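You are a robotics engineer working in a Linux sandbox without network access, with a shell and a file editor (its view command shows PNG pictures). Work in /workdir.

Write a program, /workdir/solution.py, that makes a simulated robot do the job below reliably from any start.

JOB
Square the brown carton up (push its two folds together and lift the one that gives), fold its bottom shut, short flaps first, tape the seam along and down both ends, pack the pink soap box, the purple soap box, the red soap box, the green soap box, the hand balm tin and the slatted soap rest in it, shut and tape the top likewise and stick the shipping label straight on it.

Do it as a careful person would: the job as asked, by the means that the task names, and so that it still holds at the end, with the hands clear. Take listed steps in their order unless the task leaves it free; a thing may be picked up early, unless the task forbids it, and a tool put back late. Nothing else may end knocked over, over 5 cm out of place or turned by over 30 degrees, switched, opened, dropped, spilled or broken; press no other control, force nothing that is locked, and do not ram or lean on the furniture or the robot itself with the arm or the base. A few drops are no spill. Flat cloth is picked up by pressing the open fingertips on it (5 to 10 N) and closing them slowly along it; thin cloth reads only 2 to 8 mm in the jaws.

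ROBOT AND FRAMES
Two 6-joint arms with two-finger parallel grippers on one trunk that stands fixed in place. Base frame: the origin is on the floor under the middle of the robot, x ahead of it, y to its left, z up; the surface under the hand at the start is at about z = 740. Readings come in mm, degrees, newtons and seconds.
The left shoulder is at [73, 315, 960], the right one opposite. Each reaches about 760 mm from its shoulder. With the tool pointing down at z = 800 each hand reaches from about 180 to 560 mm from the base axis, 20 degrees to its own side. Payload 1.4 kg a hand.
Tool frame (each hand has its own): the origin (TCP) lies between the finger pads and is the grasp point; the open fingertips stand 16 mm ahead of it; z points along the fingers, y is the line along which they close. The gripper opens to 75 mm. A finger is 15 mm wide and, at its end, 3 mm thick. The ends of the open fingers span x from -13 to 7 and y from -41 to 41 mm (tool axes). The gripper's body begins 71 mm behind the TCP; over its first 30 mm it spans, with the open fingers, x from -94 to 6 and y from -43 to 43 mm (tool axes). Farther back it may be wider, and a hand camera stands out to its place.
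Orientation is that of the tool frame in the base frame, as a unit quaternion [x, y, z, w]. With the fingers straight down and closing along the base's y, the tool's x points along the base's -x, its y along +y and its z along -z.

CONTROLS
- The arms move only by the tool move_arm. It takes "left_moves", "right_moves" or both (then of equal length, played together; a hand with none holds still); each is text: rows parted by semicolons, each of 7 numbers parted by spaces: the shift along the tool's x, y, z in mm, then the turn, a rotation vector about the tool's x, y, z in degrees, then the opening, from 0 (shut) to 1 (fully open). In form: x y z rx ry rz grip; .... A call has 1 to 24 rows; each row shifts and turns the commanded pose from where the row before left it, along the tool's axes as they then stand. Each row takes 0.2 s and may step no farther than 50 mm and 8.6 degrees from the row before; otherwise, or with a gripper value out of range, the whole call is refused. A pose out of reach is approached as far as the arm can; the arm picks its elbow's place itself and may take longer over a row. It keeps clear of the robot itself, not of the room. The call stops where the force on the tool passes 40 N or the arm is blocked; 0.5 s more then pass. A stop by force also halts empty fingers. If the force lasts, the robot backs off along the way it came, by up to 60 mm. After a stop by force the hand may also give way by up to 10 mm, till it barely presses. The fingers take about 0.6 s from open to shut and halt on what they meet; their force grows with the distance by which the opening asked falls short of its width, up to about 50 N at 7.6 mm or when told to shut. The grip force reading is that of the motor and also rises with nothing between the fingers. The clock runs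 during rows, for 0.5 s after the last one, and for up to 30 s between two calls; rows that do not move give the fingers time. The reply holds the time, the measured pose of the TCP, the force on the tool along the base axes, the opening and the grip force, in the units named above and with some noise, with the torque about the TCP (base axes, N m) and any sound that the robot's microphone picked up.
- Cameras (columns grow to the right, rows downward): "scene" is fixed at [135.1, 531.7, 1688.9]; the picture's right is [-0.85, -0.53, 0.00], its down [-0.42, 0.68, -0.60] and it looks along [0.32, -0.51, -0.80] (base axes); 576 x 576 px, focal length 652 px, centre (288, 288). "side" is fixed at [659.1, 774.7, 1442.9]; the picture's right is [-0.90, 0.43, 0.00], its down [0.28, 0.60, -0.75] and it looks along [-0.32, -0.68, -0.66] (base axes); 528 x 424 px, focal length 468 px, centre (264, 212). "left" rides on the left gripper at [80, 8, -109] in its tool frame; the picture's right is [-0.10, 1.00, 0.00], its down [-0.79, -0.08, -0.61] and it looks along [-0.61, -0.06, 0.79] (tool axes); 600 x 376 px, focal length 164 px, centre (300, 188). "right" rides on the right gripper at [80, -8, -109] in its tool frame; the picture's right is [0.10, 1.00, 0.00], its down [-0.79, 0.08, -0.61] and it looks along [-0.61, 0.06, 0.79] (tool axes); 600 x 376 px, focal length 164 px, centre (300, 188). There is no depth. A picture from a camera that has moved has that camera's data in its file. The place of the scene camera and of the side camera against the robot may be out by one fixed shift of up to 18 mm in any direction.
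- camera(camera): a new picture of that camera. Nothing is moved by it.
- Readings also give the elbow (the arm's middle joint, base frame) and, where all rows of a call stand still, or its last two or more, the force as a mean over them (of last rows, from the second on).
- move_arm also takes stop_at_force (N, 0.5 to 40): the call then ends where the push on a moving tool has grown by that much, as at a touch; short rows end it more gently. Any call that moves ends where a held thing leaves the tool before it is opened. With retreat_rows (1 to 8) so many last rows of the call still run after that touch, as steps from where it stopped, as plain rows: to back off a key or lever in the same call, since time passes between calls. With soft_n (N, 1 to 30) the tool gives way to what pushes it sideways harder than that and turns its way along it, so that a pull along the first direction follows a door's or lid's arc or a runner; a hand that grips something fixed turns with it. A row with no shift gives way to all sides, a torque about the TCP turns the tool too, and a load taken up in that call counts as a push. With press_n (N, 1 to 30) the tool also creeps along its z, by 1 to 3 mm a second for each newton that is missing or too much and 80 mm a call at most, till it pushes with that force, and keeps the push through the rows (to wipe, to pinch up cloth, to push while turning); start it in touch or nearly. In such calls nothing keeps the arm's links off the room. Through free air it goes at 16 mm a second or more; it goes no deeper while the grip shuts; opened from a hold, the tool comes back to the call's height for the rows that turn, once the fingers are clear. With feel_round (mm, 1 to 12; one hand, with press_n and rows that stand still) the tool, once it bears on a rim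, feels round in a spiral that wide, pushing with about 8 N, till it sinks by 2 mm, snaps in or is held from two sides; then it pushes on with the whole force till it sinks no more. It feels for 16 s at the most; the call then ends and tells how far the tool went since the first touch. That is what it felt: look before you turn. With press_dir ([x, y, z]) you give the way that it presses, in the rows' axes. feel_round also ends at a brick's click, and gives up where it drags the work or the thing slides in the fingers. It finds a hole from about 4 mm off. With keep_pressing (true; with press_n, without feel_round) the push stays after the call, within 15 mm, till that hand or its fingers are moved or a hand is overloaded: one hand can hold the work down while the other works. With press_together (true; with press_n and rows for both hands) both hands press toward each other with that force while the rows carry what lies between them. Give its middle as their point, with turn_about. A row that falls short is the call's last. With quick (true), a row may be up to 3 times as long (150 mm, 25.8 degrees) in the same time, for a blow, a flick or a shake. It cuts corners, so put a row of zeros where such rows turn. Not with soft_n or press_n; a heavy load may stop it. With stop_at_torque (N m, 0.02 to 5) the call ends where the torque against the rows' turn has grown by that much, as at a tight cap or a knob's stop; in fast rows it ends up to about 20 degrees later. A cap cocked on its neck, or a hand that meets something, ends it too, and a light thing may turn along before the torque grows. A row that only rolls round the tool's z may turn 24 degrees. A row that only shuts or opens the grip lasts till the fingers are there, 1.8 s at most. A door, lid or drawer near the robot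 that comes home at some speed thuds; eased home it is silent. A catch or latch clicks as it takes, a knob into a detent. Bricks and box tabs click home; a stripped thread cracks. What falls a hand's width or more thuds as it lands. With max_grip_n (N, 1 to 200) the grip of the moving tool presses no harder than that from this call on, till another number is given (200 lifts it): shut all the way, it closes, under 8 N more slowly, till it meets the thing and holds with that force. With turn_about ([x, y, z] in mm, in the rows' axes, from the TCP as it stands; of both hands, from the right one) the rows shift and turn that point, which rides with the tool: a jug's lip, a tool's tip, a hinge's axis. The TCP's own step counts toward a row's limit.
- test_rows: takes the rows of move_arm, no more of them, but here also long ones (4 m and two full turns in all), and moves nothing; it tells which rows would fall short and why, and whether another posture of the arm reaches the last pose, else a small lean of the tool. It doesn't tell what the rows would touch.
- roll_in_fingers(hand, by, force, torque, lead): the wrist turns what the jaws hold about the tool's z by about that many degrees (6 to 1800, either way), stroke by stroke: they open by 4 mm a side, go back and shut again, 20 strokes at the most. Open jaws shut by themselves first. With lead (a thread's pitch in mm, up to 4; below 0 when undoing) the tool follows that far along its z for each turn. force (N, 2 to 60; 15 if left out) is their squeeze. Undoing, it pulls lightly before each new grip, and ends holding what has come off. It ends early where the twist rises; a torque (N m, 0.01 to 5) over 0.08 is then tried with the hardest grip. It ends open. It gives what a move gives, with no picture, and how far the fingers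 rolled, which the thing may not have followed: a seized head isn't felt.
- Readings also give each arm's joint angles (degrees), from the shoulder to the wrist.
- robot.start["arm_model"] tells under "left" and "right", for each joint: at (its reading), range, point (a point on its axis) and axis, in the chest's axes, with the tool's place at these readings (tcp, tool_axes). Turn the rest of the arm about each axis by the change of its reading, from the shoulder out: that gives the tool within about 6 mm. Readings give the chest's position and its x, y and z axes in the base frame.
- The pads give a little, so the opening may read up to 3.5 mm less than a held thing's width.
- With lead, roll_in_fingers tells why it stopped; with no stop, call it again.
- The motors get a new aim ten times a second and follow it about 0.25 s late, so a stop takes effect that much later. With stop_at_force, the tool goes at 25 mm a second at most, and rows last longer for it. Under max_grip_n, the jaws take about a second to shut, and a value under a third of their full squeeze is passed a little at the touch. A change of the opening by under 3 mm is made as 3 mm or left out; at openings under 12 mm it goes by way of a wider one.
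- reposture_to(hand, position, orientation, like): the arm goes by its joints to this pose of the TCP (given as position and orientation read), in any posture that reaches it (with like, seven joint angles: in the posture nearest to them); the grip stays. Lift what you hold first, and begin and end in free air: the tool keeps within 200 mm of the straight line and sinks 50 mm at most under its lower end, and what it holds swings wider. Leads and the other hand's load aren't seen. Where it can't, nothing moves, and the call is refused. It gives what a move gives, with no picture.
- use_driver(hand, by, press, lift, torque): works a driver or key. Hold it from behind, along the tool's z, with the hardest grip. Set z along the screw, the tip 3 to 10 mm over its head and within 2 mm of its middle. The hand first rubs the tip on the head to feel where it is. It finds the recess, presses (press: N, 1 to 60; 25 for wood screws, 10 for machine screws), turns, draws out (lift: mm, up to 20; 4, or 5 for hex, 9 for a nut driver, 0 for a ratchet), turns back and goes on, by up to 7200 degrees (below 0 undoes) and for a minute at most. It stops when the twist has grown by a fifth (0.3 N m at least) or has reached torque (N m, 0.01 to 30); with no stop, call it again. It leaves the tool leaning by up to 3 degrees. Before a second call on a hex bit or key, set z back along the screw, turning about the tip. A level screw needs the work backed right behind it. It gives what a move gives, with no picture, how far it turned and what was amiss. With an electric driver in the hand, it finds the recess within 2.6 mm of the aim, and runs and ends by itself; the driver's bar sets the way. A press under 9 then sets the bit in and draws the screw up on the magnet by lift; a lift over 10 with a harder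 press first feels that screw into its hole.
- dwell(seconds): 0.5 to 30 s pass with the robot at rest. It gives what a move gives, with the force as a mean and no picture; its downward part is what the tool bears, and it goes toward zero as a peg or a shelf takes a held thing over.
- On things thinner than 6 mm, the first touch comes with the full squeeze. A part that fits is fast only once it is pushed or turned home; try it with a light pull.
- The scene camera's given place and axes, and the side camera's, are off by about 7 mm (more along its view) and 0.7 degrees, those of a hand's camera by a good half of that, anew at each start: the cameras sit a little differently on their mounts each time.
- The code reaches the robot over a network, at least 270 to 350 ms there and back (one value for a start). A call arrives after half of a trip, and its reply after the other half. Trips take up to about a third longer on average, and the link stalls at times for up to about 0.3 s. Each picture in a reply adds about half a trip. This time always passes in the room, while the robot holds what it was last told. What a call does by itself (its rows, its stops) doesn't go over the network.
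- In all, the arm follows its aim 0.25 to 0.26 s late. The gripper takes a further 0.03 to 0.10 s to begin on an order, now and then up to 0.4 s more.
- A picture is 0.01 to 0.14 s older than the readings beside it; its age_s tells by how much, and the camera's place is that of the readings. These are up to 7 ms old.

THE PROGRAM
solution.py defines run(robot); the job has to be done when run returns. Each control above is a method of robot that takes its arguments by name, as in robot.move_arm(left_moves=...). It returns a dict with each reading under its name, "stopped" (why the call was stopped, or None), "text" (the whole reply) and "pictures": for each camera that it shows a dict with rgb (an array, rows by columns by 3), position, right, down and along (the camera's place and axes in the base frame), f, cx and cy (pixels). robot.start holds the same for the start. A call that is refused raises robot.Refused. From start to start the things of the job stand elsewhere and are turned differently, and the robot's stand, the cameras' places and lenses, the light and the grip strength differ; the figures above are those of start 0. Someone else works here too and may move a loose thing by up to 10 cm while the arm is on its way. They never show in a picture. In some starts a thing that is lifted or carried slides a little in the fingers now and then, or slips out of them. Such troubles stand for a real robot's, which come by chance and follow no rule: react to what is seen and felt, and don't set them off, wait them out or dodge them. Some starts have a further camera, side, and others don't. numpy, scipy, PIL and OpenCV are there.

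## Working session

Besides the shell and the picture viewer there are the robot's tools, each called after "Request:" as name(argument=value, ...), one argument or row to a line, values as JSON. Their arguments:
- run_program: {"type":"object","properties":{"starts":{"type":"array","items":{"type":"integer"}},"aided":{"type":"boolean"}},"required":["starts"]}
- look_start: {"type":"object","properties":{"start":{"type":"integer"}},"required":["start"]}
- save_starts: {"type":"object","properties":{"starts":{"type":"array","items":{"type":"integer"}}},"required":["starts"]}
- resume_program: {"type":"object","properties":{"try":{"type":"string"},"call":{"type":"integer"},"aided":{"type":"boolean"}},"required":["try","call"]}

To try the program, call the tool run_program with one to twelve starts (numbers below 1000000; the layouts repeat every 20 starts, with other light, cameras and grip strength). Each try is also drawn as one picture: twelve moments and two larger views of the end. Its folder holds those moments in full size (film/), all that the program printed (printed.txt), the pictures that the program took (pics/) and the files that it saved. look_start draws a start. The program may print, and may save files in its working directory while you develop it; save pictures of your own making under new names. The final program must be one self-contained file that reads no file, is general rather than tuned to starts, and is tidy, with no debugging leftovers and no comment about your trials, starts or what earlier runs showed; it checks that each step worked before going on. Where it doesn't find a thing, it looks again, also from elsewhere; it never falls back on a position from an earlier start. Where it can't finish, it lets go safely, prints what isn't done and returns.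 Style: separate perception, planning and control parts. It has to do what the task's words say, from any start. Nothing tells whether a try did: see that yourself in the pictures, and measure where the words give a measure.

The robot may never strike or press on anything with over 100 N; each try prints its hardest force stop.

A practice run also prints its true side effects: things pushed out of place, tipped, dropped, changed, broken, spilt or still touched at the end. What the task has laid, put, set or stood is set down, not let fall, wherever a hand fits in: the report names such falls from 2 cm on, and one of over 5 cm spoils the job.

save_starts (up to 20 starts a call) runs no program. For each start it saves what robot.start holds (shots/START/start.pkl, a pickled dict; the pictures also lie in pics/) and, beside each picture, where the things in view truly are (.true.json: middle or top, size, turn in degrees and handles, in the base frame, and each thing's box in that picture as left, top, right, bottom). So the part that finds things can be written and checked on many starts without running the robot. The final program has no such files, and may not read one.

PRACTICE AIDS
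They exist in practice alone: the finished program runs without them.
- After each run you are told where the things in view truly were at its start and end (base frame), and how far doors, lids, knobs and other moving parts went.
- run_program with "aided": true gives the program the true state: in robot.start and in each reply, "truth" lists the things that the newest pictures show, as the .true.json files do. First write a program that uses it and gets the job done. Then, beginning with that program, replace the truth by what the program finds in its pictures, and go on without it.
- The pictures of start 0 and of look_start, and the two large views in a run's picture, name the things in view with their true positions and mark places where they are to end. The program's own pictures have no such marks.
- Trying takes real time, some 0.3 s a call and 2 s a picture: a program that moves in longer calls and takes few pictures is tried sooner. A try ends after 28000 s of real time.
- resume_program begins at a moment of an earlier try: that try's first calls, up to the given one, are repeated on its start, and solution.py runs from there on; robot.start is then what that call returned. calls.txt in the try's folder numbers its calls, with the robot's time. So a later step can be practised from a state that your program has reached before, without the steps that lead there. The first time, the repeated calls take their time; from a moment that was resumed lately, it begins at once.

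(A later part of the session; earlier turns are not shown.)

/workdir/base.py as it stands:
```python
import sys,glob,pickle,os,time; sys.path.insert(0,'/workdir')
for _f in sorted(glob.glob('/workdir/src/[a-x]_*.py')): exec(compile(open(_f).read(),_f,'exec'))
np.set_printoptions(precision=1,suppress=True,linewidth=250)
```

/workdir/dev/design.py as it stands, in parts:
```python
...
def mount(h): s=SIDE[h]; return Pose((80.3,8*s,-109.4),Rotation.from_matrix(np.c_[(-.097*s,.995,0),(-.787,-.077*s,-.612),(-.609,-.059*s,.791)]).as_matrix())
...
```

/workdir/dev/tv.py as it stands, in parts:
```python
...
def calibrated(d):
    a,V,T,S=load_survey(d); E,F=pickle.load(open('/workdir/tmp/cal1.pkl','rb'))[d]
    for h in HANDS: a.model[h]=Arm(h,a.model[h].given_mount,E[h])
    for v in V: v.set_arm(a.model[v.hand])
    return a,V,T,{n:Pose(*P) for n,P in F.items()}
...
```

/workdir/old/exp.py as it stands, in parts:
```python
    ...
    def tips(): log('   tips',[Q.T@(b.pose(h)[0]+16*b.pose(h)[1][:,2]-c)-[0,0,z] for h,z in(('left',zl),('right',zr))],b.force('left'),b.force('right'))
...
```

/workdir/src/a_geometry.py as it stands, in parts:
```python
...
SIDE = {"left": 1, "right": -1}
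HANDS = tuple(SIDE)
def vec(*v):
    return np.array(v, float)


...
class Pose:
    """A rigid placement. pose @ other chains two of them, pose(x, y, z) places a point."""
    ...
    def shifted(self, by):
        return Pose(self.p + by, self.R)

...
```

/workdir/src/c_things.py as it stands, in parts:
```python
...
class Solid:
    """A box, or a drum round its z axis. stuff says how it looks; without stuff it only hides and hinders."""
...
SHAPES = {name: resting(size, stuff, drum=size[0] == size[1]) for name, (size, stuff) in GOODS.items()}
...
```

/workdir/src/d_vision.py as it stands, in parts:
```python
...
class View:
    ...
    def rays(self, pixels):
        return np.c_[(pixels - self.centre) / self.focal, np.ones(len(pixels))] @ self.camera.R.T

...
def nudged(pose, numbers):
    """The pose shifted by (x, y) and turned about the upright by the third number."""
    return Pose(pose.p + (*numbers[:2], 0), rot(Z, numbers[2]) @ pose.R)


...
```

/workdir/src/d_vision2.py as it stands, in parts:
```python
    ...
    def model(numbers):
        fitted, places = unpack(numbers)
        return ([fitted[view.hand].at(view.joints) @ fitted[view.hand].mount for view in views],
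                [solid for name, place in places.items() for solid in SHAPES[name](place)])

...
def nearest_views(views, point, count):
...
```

View /workdir/tmp/a.png

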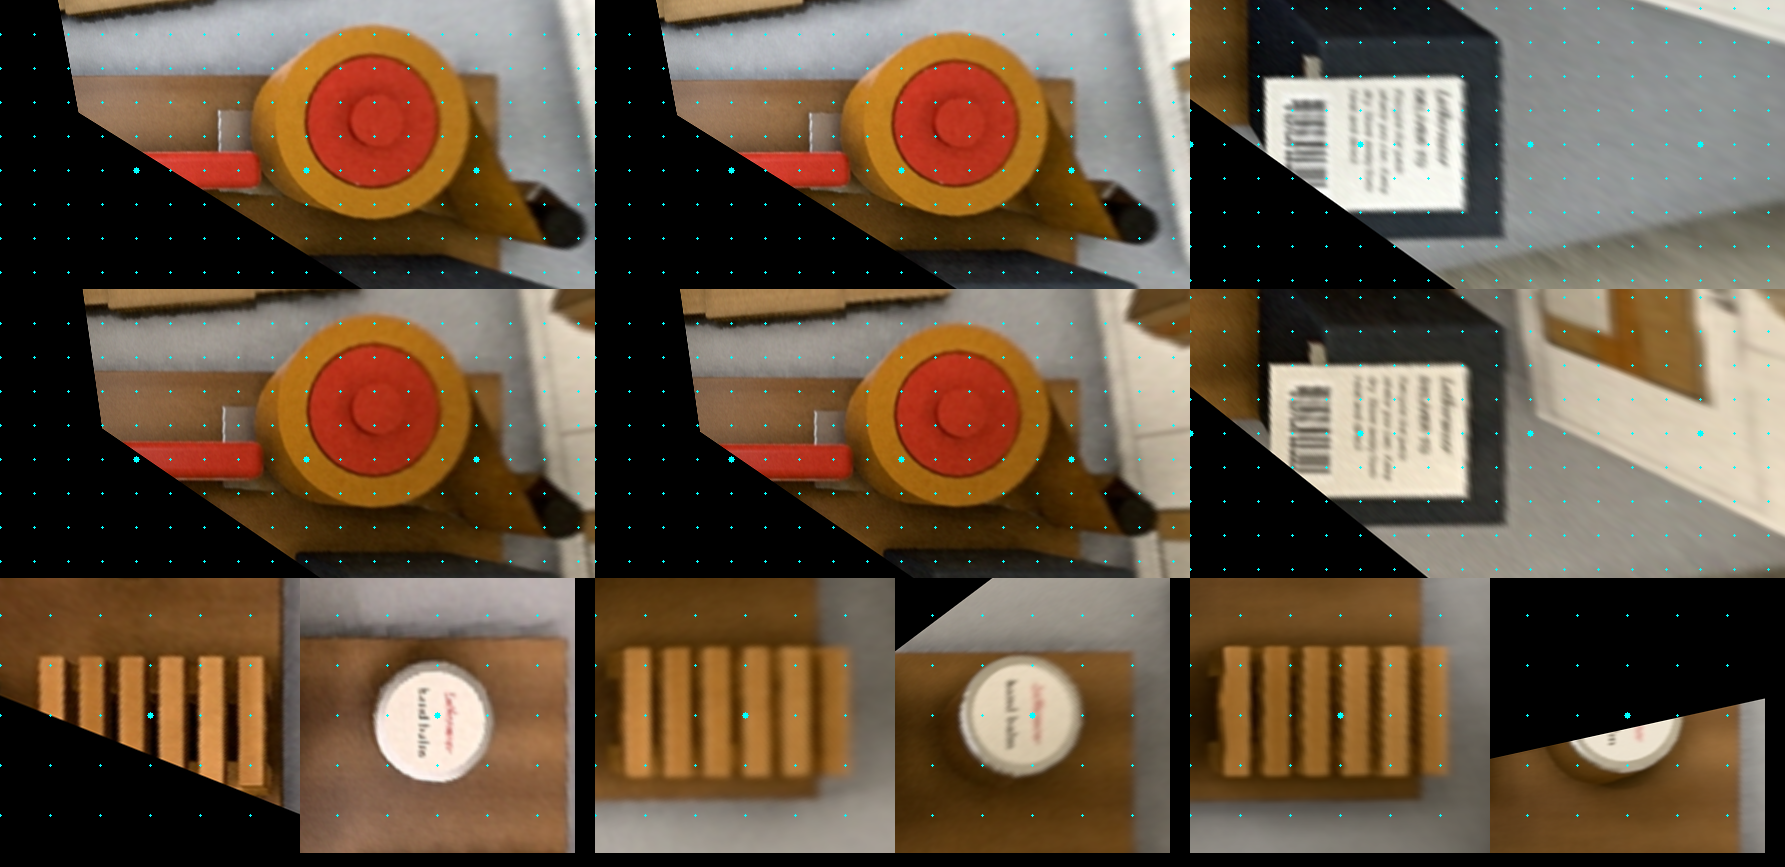

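```bash
cd /workdir; cat > tmp/t2.py <<'E'
exec(open('/workdir/dev/tv.py').read())
R=[];tips=[]
for d in sorted(glob.glob('runs/063_*')):
    a,V,T,F=calibrated(d); sh=F['carton'].p-T['carton'].p if 'carton' in T else vec(-2,0,0)
    for h in HANDS:
        vs=[v for v in V if v.hand==h]; m=np.median([v.rgb.astype(float).mean(2)/v.rgb[120:150,280:320].mean() for v in vs],0); m=cv2.resize(m[150:200,280:320].astype(np.float32),None,fx=8,fy=8,interpolation=cv2.INTER_CUBIC)
        dark=m<(np.percentile(m,3)+np.percentile(m,60))/2*.9; n,l=cv2.connectedComponents(dark.astype(np.uint8)); ys,xs=np.nonzero(l==l[-20,160]); t=ys.min(); u=vec(xs[ys<t+16].mean(),t)/8+(280,150)-.44
        v=vs[0]; r=v.tool.R.T@v.rays(u[None])[0]; o=a.model[h].mount.p; tips.append(np.r_[(o+r*(16-o[2])/r[2])[:2],a.model[h].errors[12:15],SIDE[h]])
    G=T['gun'].shifted(sh); vs=nearest_views(V,G(100,0,0),6)
    def shape(g,x,y,z,r,rh,hw,hh,he,rx,ry,rr):
        return [Solid(g@Pose(((he-57)/2,0,0)),(he+57,hw,hh),'red'),Solid(g@Pose((x,y,0)),(2*r,2*r,2*z),'tape',True),Solid(g@Pose((x,y,z)),(2*rh,2*rh,1),'red',True),Solid(g@Pose((rx,ry,0)),(2*rr,2*rr,52),'dark',True)]
    cams=[v.camera for v in vs]
    f=Fit(vs,lambda n:(cams,shape(nudged(G,n),*n[3:])),(0,0,0,130,26,26,53,37,24,28,68,232,-32,14),(1,1,.3,5,5,5,5,5,5,5,5,5,5,3),SHAPES['feeder'](T['feeder']),(5,4,3,2,2)); R.append(f.numbers)
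print(np.median(R,0),'\n',np.std(R,0)); tips=np.array(tips)
for s in(1,-1): t=tips[tips[:,5]==s]; print(t[:,:2].T,t[:,:2].mean(0),t[:,:2].std(0),'mount',t[:,2:5].mean(0),t[:,2:5].std(0))
E
python3 tmp/t2.py
```

```text
[  0.   -0.2   0.  129.8  25.3  27.4  53.   37.   24.   28.   68.  232.  -31.3  14. ] 
 [0.1 0.6 0.  0.7 1.1 2.6 0.  0.  0.  0.  0.  0.4 1.5 0. ]
[[ 5.5  4.9  5.   6.3  2.5  5.6  2.8  2.9  4.9  6.8  6.1  6.2]
 [ 0.5 -0.2 -0.5  0.7 -0.4  0.1 -1.8 -1.8 -1.7 -0.5  0.6 -0.3]] [ 5.  -0.4] [1.4 0.9] mount [ 1.4  0.9 -1. ] [2.3 2.5 4.3]
[[ 5.5  4.2  4.7  5.   3.9  5.1  3.8  3.2  4.5  6.3  5.1  5.5]
 [-2.1 -1.3 -1.  -1.1  0.4 -0.5  1.7  0.3 -1.1 -1.2 -2.5 -2.4]] [ 4.7 -0.9] [0.8 1.2] mount [-0.6 -0.1 -0.8] [2.2 1.8 4.9]
```

```bash
cd /workdir; ls; ls src dev tmp | head -100; wc -l src/*; cat mk; cat base.py
```

```text
__pycache__
base.py
dev
dry.py
exp.py
exp0.py
kin.py
lg
lib1.py
mk
old
pics
runs
sh
shots
solution.py
src
start0
tmp
tools.py
dev:
camsolve.py
col.py
design.py
err1.py
err2.py
err3.py
err4.py
err5.py
layouts.py
tv.py

src:
a_geometry.py
b_arm.py
c_things.py
d_vision.py
d_vision2.py
e_plan.py
f_control.py
y_dev.py

tmp:
a.png
b.png
cal1.pkl
cams.pkl
dry
errfit.pkl
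exp_survey.py
g0.png
g1.png
g1.py
g10.py
g11.py
g12.py
g13.py
g2.png
g2.py
g3.py
g4.py
g5.py
g6.py
g7.py
g8.py
g9.py
hand.py
iks.py
kp.py
lay.py
layouts.pkl
pnp.py
q1.py
q2.py
q3.py
s1.py
survey.pkl
t1.py
t2.py
top.py
   98 src/a_geometry.py
  156 src/b_arm.py
  130 src/c_things.py
  268 src/d_vision.py
   66 src/d_vision2.py
   52 src/e_plan.py
   99 src/f_control.py
   58 src/y_dev.py
  927 total
#!/bin/bash
# ./mk [extra files]: dev build;  ./mk final: the program alone
cd /workdir
if [ "$1" = final ]; then cat src/[a-x]_*.py > solution.py; else cat src/[a-x]_*.py ${@:-src/y_dev.py} > solution.py; fi
python3 -m py_compile solution.py
import sys,glob,pickle,os,time; sys.path.insert(0,'/workdir')
for _f in sorted(glob.glob('/workdir/src/[a-x]_*.py')): exec(compile(open(_f).read(),_f,'exec'))
np.set_printoptions(precision=1,suppress=True,linewidth=250)
```

```bash
cd /workdir; cat src/a_geometry.py src/b_arm.py src/c_things.py
```

```text
import functools
import itertools
import math

import cv2
import numpy as np
from scipy.spatial.distance import cdist
from scipy.spatial.transform import Rotation

# --------------------------------------------------------------------------------------
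# Geometry (mm, degrees, newtons; base frame unless said otherwise)
# --------------------------------------------------------------------------------------
X, Y, Z = np.eye(3)
SIDE = {"left": 1, "right": -1}
HANDS = tuple(SIDE)


def vec(*v):
    return np.array(v, float)


def unit(v):
    return np.asarray(v, float) / np.linalg.norm(v)


def sin(deg):
    return math.sin(math.radians(deg))


def cos(deg):
    return math.cos(math.radians(deg))


def wrap(deg, period=360.0):
    return (deg + period / 2) % period - period / 2


def rot(axis, deg):
    """The turn about a unit axis."""
    return cv2.Rodrigues(axis * math.radians(deg))[0]


def rotvec(R):
    return np.degrees(Rotation.from_matrix(R).as_rotvec())


def from_rotvec(v):
    return cv2.Rodrigues(np.radians(np.asarray(v, float)))[0]


def heading(v):
    return math.degrees(math.atan2(v[1], v[0]))


def cross_matrix(v):
    return np.array([[0, -v[2], v[1]], [v[2], 0, -v[0]], [-v[1], v[0], 0]], float)


DOWN = np.diag([-1.0, 1.0, -1.0])


class Pose:
    """A rigid placement. pose @ other chains two of them, pose(x, y, z) places a point."""

    def __init__(self, p=(0, 0, 0), R=None):
        self.p = np.array(p, float)
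        self.R = np.eye(3) if R is None else np.array(R, float)

    def __matmul__(self, other):
        return Pose(self.p + self.R @ other.p, self.R @ other.R)

    def __call__(self, *point):
        return self.apply(vec(*point))

    def apply(self, points):
        return np.asarray(points, float) @ self.R.T + self.p

    def inv(self):
        return Pose(-self.R.T @ self.p, self.R.T)

    def shifted(self, by):
        return Pose(self.p + by, self.R)

    def turned(self, R, about):
        return Pose(about + R @ (self.p - about), R @ self.R)

    def toward(self, other, part):
        turn = from_rotvec(rotvec(self.R.T @ other.R) * part)
        return Pose(self.p + (other.p - self.p) * part, self.R @ turn)

    @property
    def yaw(self):
        return heading(self.R[:, 0])


def upright(p, yaw):
    return Pose(p, rot(Z, yaw))

# --------------------------------------------------------------------------------------
# The arms' build
# --------------------------------------------------------------------------------------
SHOULDER_OUT, UPPER_ARM, FOREARM, FOREARM_RISE, WRIST_LINK = 20.0, 264.0, 245.0, 60.0, 74.0
TCP_FROM_WRIST = vec(44, 0, 166)
HAND_MASS_CENTRE = vec(-40, 0, -100)
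FINGERTIP = 16.0
FULL_OPENING = 75.0
# azimuth, shoulder, elbow, wrist pitch, wrist swing, roll
JOINT_LOW = vec(-140, -88, 2, -86, -88, -118)
JOINT_HIGH = vec(140, 118, 175, 86, 88, 118)
JOINT_STIFFNESS = vec(300, 300, 300, 15, 14, 11)  # N m per radian
WRIST_SAG = vec(0, 0, 0, 0.0037, 0.0037, 0)  # degrees per mm of the hand's lever
TOOL_AT_ZERO = np.array([[0, 0, 1], [0, 1, 0], [-1, 0, 0]], float)


def other(hand):
    return HANDS[1 - HANDS.index(hand)]


def arm_base(hand):
    return vec(60, 300 * SIDE[hand], 960)


def joints_for(hand, pose, longer=0.0):
    """The joint angles that give this tool pose, or None beyond the arm's length."""
    wrist = pose.apply(-TCP_FROM_WRIST) - arm_base(hand)
    azimuth = heading(wrist)
    R = rot(Z, -azimuth) @ pose.R
    swing = np.degrees(np.arcsin(max(-1, min(1, R[1, 2]))))
    pitch = heading((R[0, 2], -R[2, 2]))
    out = math.hypot(*wrist[:2]) - SHOULDER_OUT - longer - WRIST_LINK * cos(pitch)
    up = wrist[2] + WRIST_LINK * sin(pitch)
    fore, span = math.hypot(FOREARM, FOREARM_RISE), math.hypot(out, up)
    if not 40 < span < UPPER_ARM + fore - 3:
        return None
    bend = math.acos((UPPER_ARM ** 2 + span ** 2 - fore ** 2) / (2 * UPPER_ARM * span))
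    upper = heading((out, up)) + math.degrees(bend)
    lower = heading((out - UPPER_ARM * cos(upper), up - UPPER_ARM * sin(upper)))
    lower -= heading((FOREARM, FOREARM_RISE))
    roll = heading(((rot(Y, pitch) @ rot(Z, swing) @ TOOL_AT_ZERO).T @ R)[:, 0])
    return vec(azimuth, 90 - upper, upper - lower, pitch + lower, swing, roll)


def arm_chain(hand, q, longer=0.0):
    """The tool pose, and a point and the direction of each joint's axis."""
    p, R = arm_base(hand), np.eye(3)
    links = (((0, 0, 0), Z, q[0]), ((SHOULDER_OUT + longer, 0, 0), Y, q[1] - 90), ((UPPER_ARM, 0, 0), Y, q[2]),
             ((FOREARM, 0, FOREARM_RISE), Y, q[3]), ((WRIST_LINK, 0, 0), Z, q[4]), ((0, 0, 0), X, q[5]))
    points, axes = np.empty((2, 6, 3))
    for i, (offset, axis, angle) in enumerate(links):
        p, R = p + R @ offset, R @ rot(axis, angle)
        points[i], axes[i] = p, R @ axis
    R = R @ TOOL_AT_ZERO
    return Pose(p + R @ TCP_FROM_WRIST, R), points, axes


def joint_torques(points, axes, force, at):
    """The torque (N mm) that a force at a point puts on each joint."""
    return ((at - points) @ cross_matrix(force) * axes).sum(axis=1)


class Arm:
    """An arm as it truly stands. Its readings are off by small errors that calibration finds:
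    six joint offsets, the tool's shift in a middling pose, the base's tilt, the length, the camera's mount."""

    SPREAD = vec(0.3, 0.4, 0.4, 2.2, 2.2, 2.8, 2.5, 2.5, 5, 0.3, 0.3, 1, 3.5, 3.5, 8, 0.3, 0.3, 0.3)

    def __init__(self, hand, given_mount, errors=None):
        self.hand, self.given_mount = hand, given_mount
        self.errors = np.zeros(len(self.SPREAD)) if errors is None else errors
        side = SIDE[hand]
        usual = vec(0, 0.45, 0, 0, 0, 0, 0.5, -1.5 * side, -3.8, 0.2 * side, -0.5, -2.5, 0, 0, 0, 0, 0, 0)
        self.offsets, shift, tilt, (self.longer,), mount = np.split(usual + self.errors, (6, 9, 11, 12))
        self.mount = given_mount @ Pose(mount[:3], from_rotvec(mount[3:]))
        middling = Pose((380, 300 * side, 850), DOWN)
        drift = arm_chain(hand, joints_for(hand, middling) + self.offsets)[0].p - middling.p
        self.stand = Pose(shift - drift).turned(from_rotvec((*tilt, 0)), arm_base(hand))
        self.unstand = self.stand.inv()

    def _slack(self, q):
        pose, points, axes = arm_chain(self.hand, q)
        return self.offsets + WRIST_SAG * joint_torques(points, axes, -Z, pose.apply(HAND_MASS_CENTRE))

    def at(self, q):
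        """Where the tool truly is at these joint readings."""
        return self.stand @ arm_chain(self.hand, q + self._slack(q), self.longer)[0]

    def joints(self, pose):
        """The joint readings at which the tool truly has this pose, or None beyond the arm's length."""
        q = joints_for(self.hand, self.unstand @ pose, self.longer)
        return None if q is None else q - self._slack(q)

    def true(self, read):
        q = joints_for(self.hand, read)
        return read if q is None else self.at(q)

    def to_read(self, pose):
        q = self.joints(pose)
        return pose if q is None else arm_chain(self.hand, q)[0]

    def margin(self, pose):
        """Degrees left to the nearest joint stop; below zero where the pose is out of reach."""
        q = self.joints(pose)
        return -99.0 if q is None else min((q - JOINT_LOW).min(), (JOINT_HIGH - q).min())


def under_load(hand, pose, *loads):
    """What to aim at so that the soft arm rests at pose while it exerts loads: (force, point)."""
    q = joints_for(hand, pose)
    if q is None:
        return pose
    _, points, axes = arm_chain(hand, q)
    torque = sum(joint_torques(points, axes, force, at) for force, at in loads) / 1000
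    return arm_chain(hand, q + np.degrees(torque / JOINT_STIFFNESS))[0]


def tip_pose(point, R, tip=(0, 0, FINGERTIP)):
    """The tool pose that puts the middle between the fingertips, or another spot of the tool, at this point."""
    return Pose(point - R @ tip, R)


@functools.cache
def hand_balls(opening):
    """Balls (x, y, z, radius) in the tool frame that cover a hand; the first three cover its camera."""
    balls = [(82, 0, -112, 20), (45, 0, -109, 9), (15, 0, -109, 9), (-44, 0, -120, 33), (-44, 0, -160, 36)]
    balls += [(x, y, -86, 18) for x in (-79, -56, -32, -9) for y in (-28, 0, 28)]
    for side in (1, -1):
        for x, y, z, r in ((2, 1.5, 13, 3), (-7, 1.5, 13, 3), (1, 3, 0, 6), (-11, 3, 0, 6), (-2, 6, -20, 9),
                           (-22, 6, -20, 9), (-5, 11, -44, 13), (-32, 11, -44, 13), (-8, 12, -62, 13),
                           (-45, 12, -62, 13), (-82, 10, -64, 12)):
            balls.append((x, side * (opening / 2 + y), z, r))
    return np.array(balls, float)


def placed(pose, balls):
    balls = np.reshape(balls, (-1, 4))
    return np.c_[pose.apply(balls[:, :3]), balls[:, 3]]


def arm_balls(hand, pose, opening):
    """Balls in the base frame that cover the hand, the wrist and the forearm."""
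    balls = placed(pose, hand_balls(round(opening)))
    q = joints_for(hand, pose)
    if q is None:
        return balls
    _, points, axes = arm_chain(hand, q)
    wrist = [(*(points[4] + 54 * axes[4]), 33), (*points[3], 48), (*points[2], 55)]
    fore = [(*(points[2] + (points[3] - points[2]) * part), 42) for part in (0.25, 0.5, 0.75)]
    return np.vstack([balls, wrist, fore])


def ball_gap(a, b):
    return (cdist(a[:, :3], b[:, :3]) - a[:, None, 3] - b[None, :, 3]).min()


# --------------------------------------------------------------------------------------
# The things of the job
# --------------------------------------------------------------------------------------
TABLE = 740.0


class Solid:
    """A box, or a drum round its z axis. stuff says how it looks; without stuff it only hides and hinders."""

    def __init__(self, pose, size, stuff=None, drum=False):
        self.pose, self.size, self.stuff, self.drum = pose, np.array(size, float), stuff, drum


class Solids:
    """Several solids, stacked for quick questions."""

    def __init__(self, solids):
        self.R = np.array([s.pose.R for s in solids])
        self.p = np.array([s.pose.p for s in solids])
        self.half = np.array([s.size for s in solids]) / 2

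    def gaps(self, balls):
        """The distance from each solid to the nearest ball."""
        beyond = np.abs((balls[None, :, :3] - self.p[:, None]) @ self.R) - self.half[:, None]
        distance = np.linalg.norm(np.maximum(beyond, 0), axis=2) + np.minimum(beyond.max(axis=2), 0)
        return (distance - balls[:, 3]).min(axis=1)

    def gap(self, balls):
        return self.gaps(balls).min()

    def hits(self, origin, rays):
        """How far along each ray (in ray lengths) each solid is met."""
        start = (origin - self.p)[:, None] @ self.R
        ahead = rays[None] @ self.R + 1e-9
        a, b = (-self.half[:, None] - start) / ahead, (self.half[:, None] - start) / ahead
        near, far = np.minimum(a, b).max(axis=2), np.maximum(a, b).min(axis=2)
        return np.where((near < far) & (near > 0), near, np.inf)


class Room:
    """What stands where: the solids and the pose of each thing, by name."""

    def __init__(self):
        self.poses = {}
        self.solids = {"table": [Solid(Pose((500, 0, TABLE - 50)), (1400, 2400, 100))],
                       "robot": [Solid(Pose((20, 0, 865)), (220, 760, 60)), Solid(Pose((0, 0, 1200)), (60, 60, 700))]}

    def put(self, name, pose, solids=None):
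        self.poses[name] = pose
        self.solids[name] = SHAPES[name](pose) if solids is None else solids

    def remove(self, name):
        self.solids.pop(name, None)

    def without(self, *names):
        return [solid for name, solids in self.solids.items() if name not in names for solid in solids]

    def obstacles(self, *but):
        return Solids(self.without(*but))


# The carton's own frame lies in the middle of the squared tube: x across the seam, y along it, z through it.
CARD = 3.5
HALF_WIDTH, HALF_LENGTH, FLAP = 81.7, 111.7, 80.0  # to the middle of the card
LONG_HINGE, SHORT_HINGE = 50.5, 46.5
OPEN, SHUT = (0, 0, 0, 0), (90, 90, 90, 90)  # the long flaps at -x and +x, the short ones at -y and +y
ON_FLAPS, ON_BOTTOM = LONG_HINGE + FLAP + 0.5, LONG_HINGE + CARD / 2  # height of the middle as it stands
FLAT_SHEAR = 2.0
FOLD_LEFT, FOLD_RIGHT = 110.0, -270.0  # of the flat carton, from the middle of the wall that lies lowest


def carton_solids(middle, upper=OPEN, lower=OPEN, shear=90.0):
    across = vec(sin(shear), -cos(shear), 0) * (HALF_WIDTH - CARD / 2)
    first = -X * (HALF_WIDTH - CARD / 2)
    along = Y * (HALF_LENGTH - CARD / 2)
    walls = ((first, 180), (first + 2 * across, 0), (first + across - along, shear + 180), (first + across + along, shear))
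    solids = []
    for i, (centre, facing) in enumerate(walls):
        length, hinge = (2 * HALF_LENGTH, LONG_HINGE) if i < 2 else (2 * HALF_WIDTH, SHORT_HINGE)
        wall = middle @ upright(centre, facing) @ Pose(X * CARD / 2)
        solids.append(Solid(wall, (CARD, length, 2 * hinge), "card"))
        for end, angle in ((1, upper[i]), (-1, lower[i])):
            flap = wall @ Pose(end * hinge * Z, rot(Y, -end * angle)) @ Pose(end * FLAP / 2 * Z)
            solids.append(Solid(flap, (CARD, length - 9, FLAP), "card"))
    return solids


def lying_carton(place, shear=FLAT_SHEAR):
    """The carton on a long wall, an open end toward the robot; place is under the middle of that wall."""
    return carton_solids(place @ Pose(Z * (HALF_WIDTH + CARD / 2), np.c_[Z, Y, -X]), shear=shear)


def resting(size, stuff, drum=False):
    return lambda place: [Solid(place @ Pose(Z * size[2] / 2), size, stuff, drum)]


# The gun's frame: origin in the handle, x toward the head, z along the roller's axle (up where it lies).
BOARD = 11.0
GUN_HALF, GUN_WEIGHT, GUN_MASS_CENTRE = 29.0, 4.8, vec(124, 10, 0)
ROLL, ROLL_RADIUS = vec(125, 21, 0), 57.0
ROLLER, ROLLER_RADIUS = vec(232, -32, 0), 14.0
HANDLE_WIDTH = 24.0


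def gun_solids(gun):
    return [Solid(gun @ Pose((5, 0, 0)), (124, HANDLE_WIDTH, 28), "red"),
            Solid(gun @ Pose(ROLL), (2 * ROLL_RADIUS, 2 * ROLL_RADIUS, 50), "tape", drum=True),
            Solid(gun @ Pose(ROLL + 27 * Z), (66, 66, 4), "red", drum=True),
            Solid(gun @ Pose((215, -24, 0)), (62, 44, 56))]


# The label's frame: origin in its middle, x along it, into the feeder.
LABEL_SIZE, FEEDER_HEIGHT = vec(114, 76, 0.3), 75.0


def feeder_solids(label):
    return [Solid(label, LABEL_SIZE, "white"),
            Solid(label @ Pose((26, 0, -FEEDER_HEIGHT / 2 - 0.5)), (118, 120, FEEDER_HEIGHT), "dark")]


# In the order of packing. Each has its length along x.
SOAP = (82, 54, 31)
GOODS = {"pink soap box": (SOAP, "pink"), "purple soap box": (SOAP, "purple"), "red soap box": (SOAP, "red"),
         "green soap box": (SOAP, "green"), "hand balm tin": ((49, 49, 24), "white"),
         "slatted soap rest": ((90, 52, 19), "slats")}
SHAPES = {name: resting(size, stuff, drum=size[0] == size[1]) for name, (size, stuff) in GOODS.items()}
SHAPES.update({"goods board": resting((330, 170, BOARD), "wood"), "tool board": resting((320, 250, BOARD), "wood"),
               "carton": lying_carton, "gun": gun_solids, "feeder": feeder_solids})
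```

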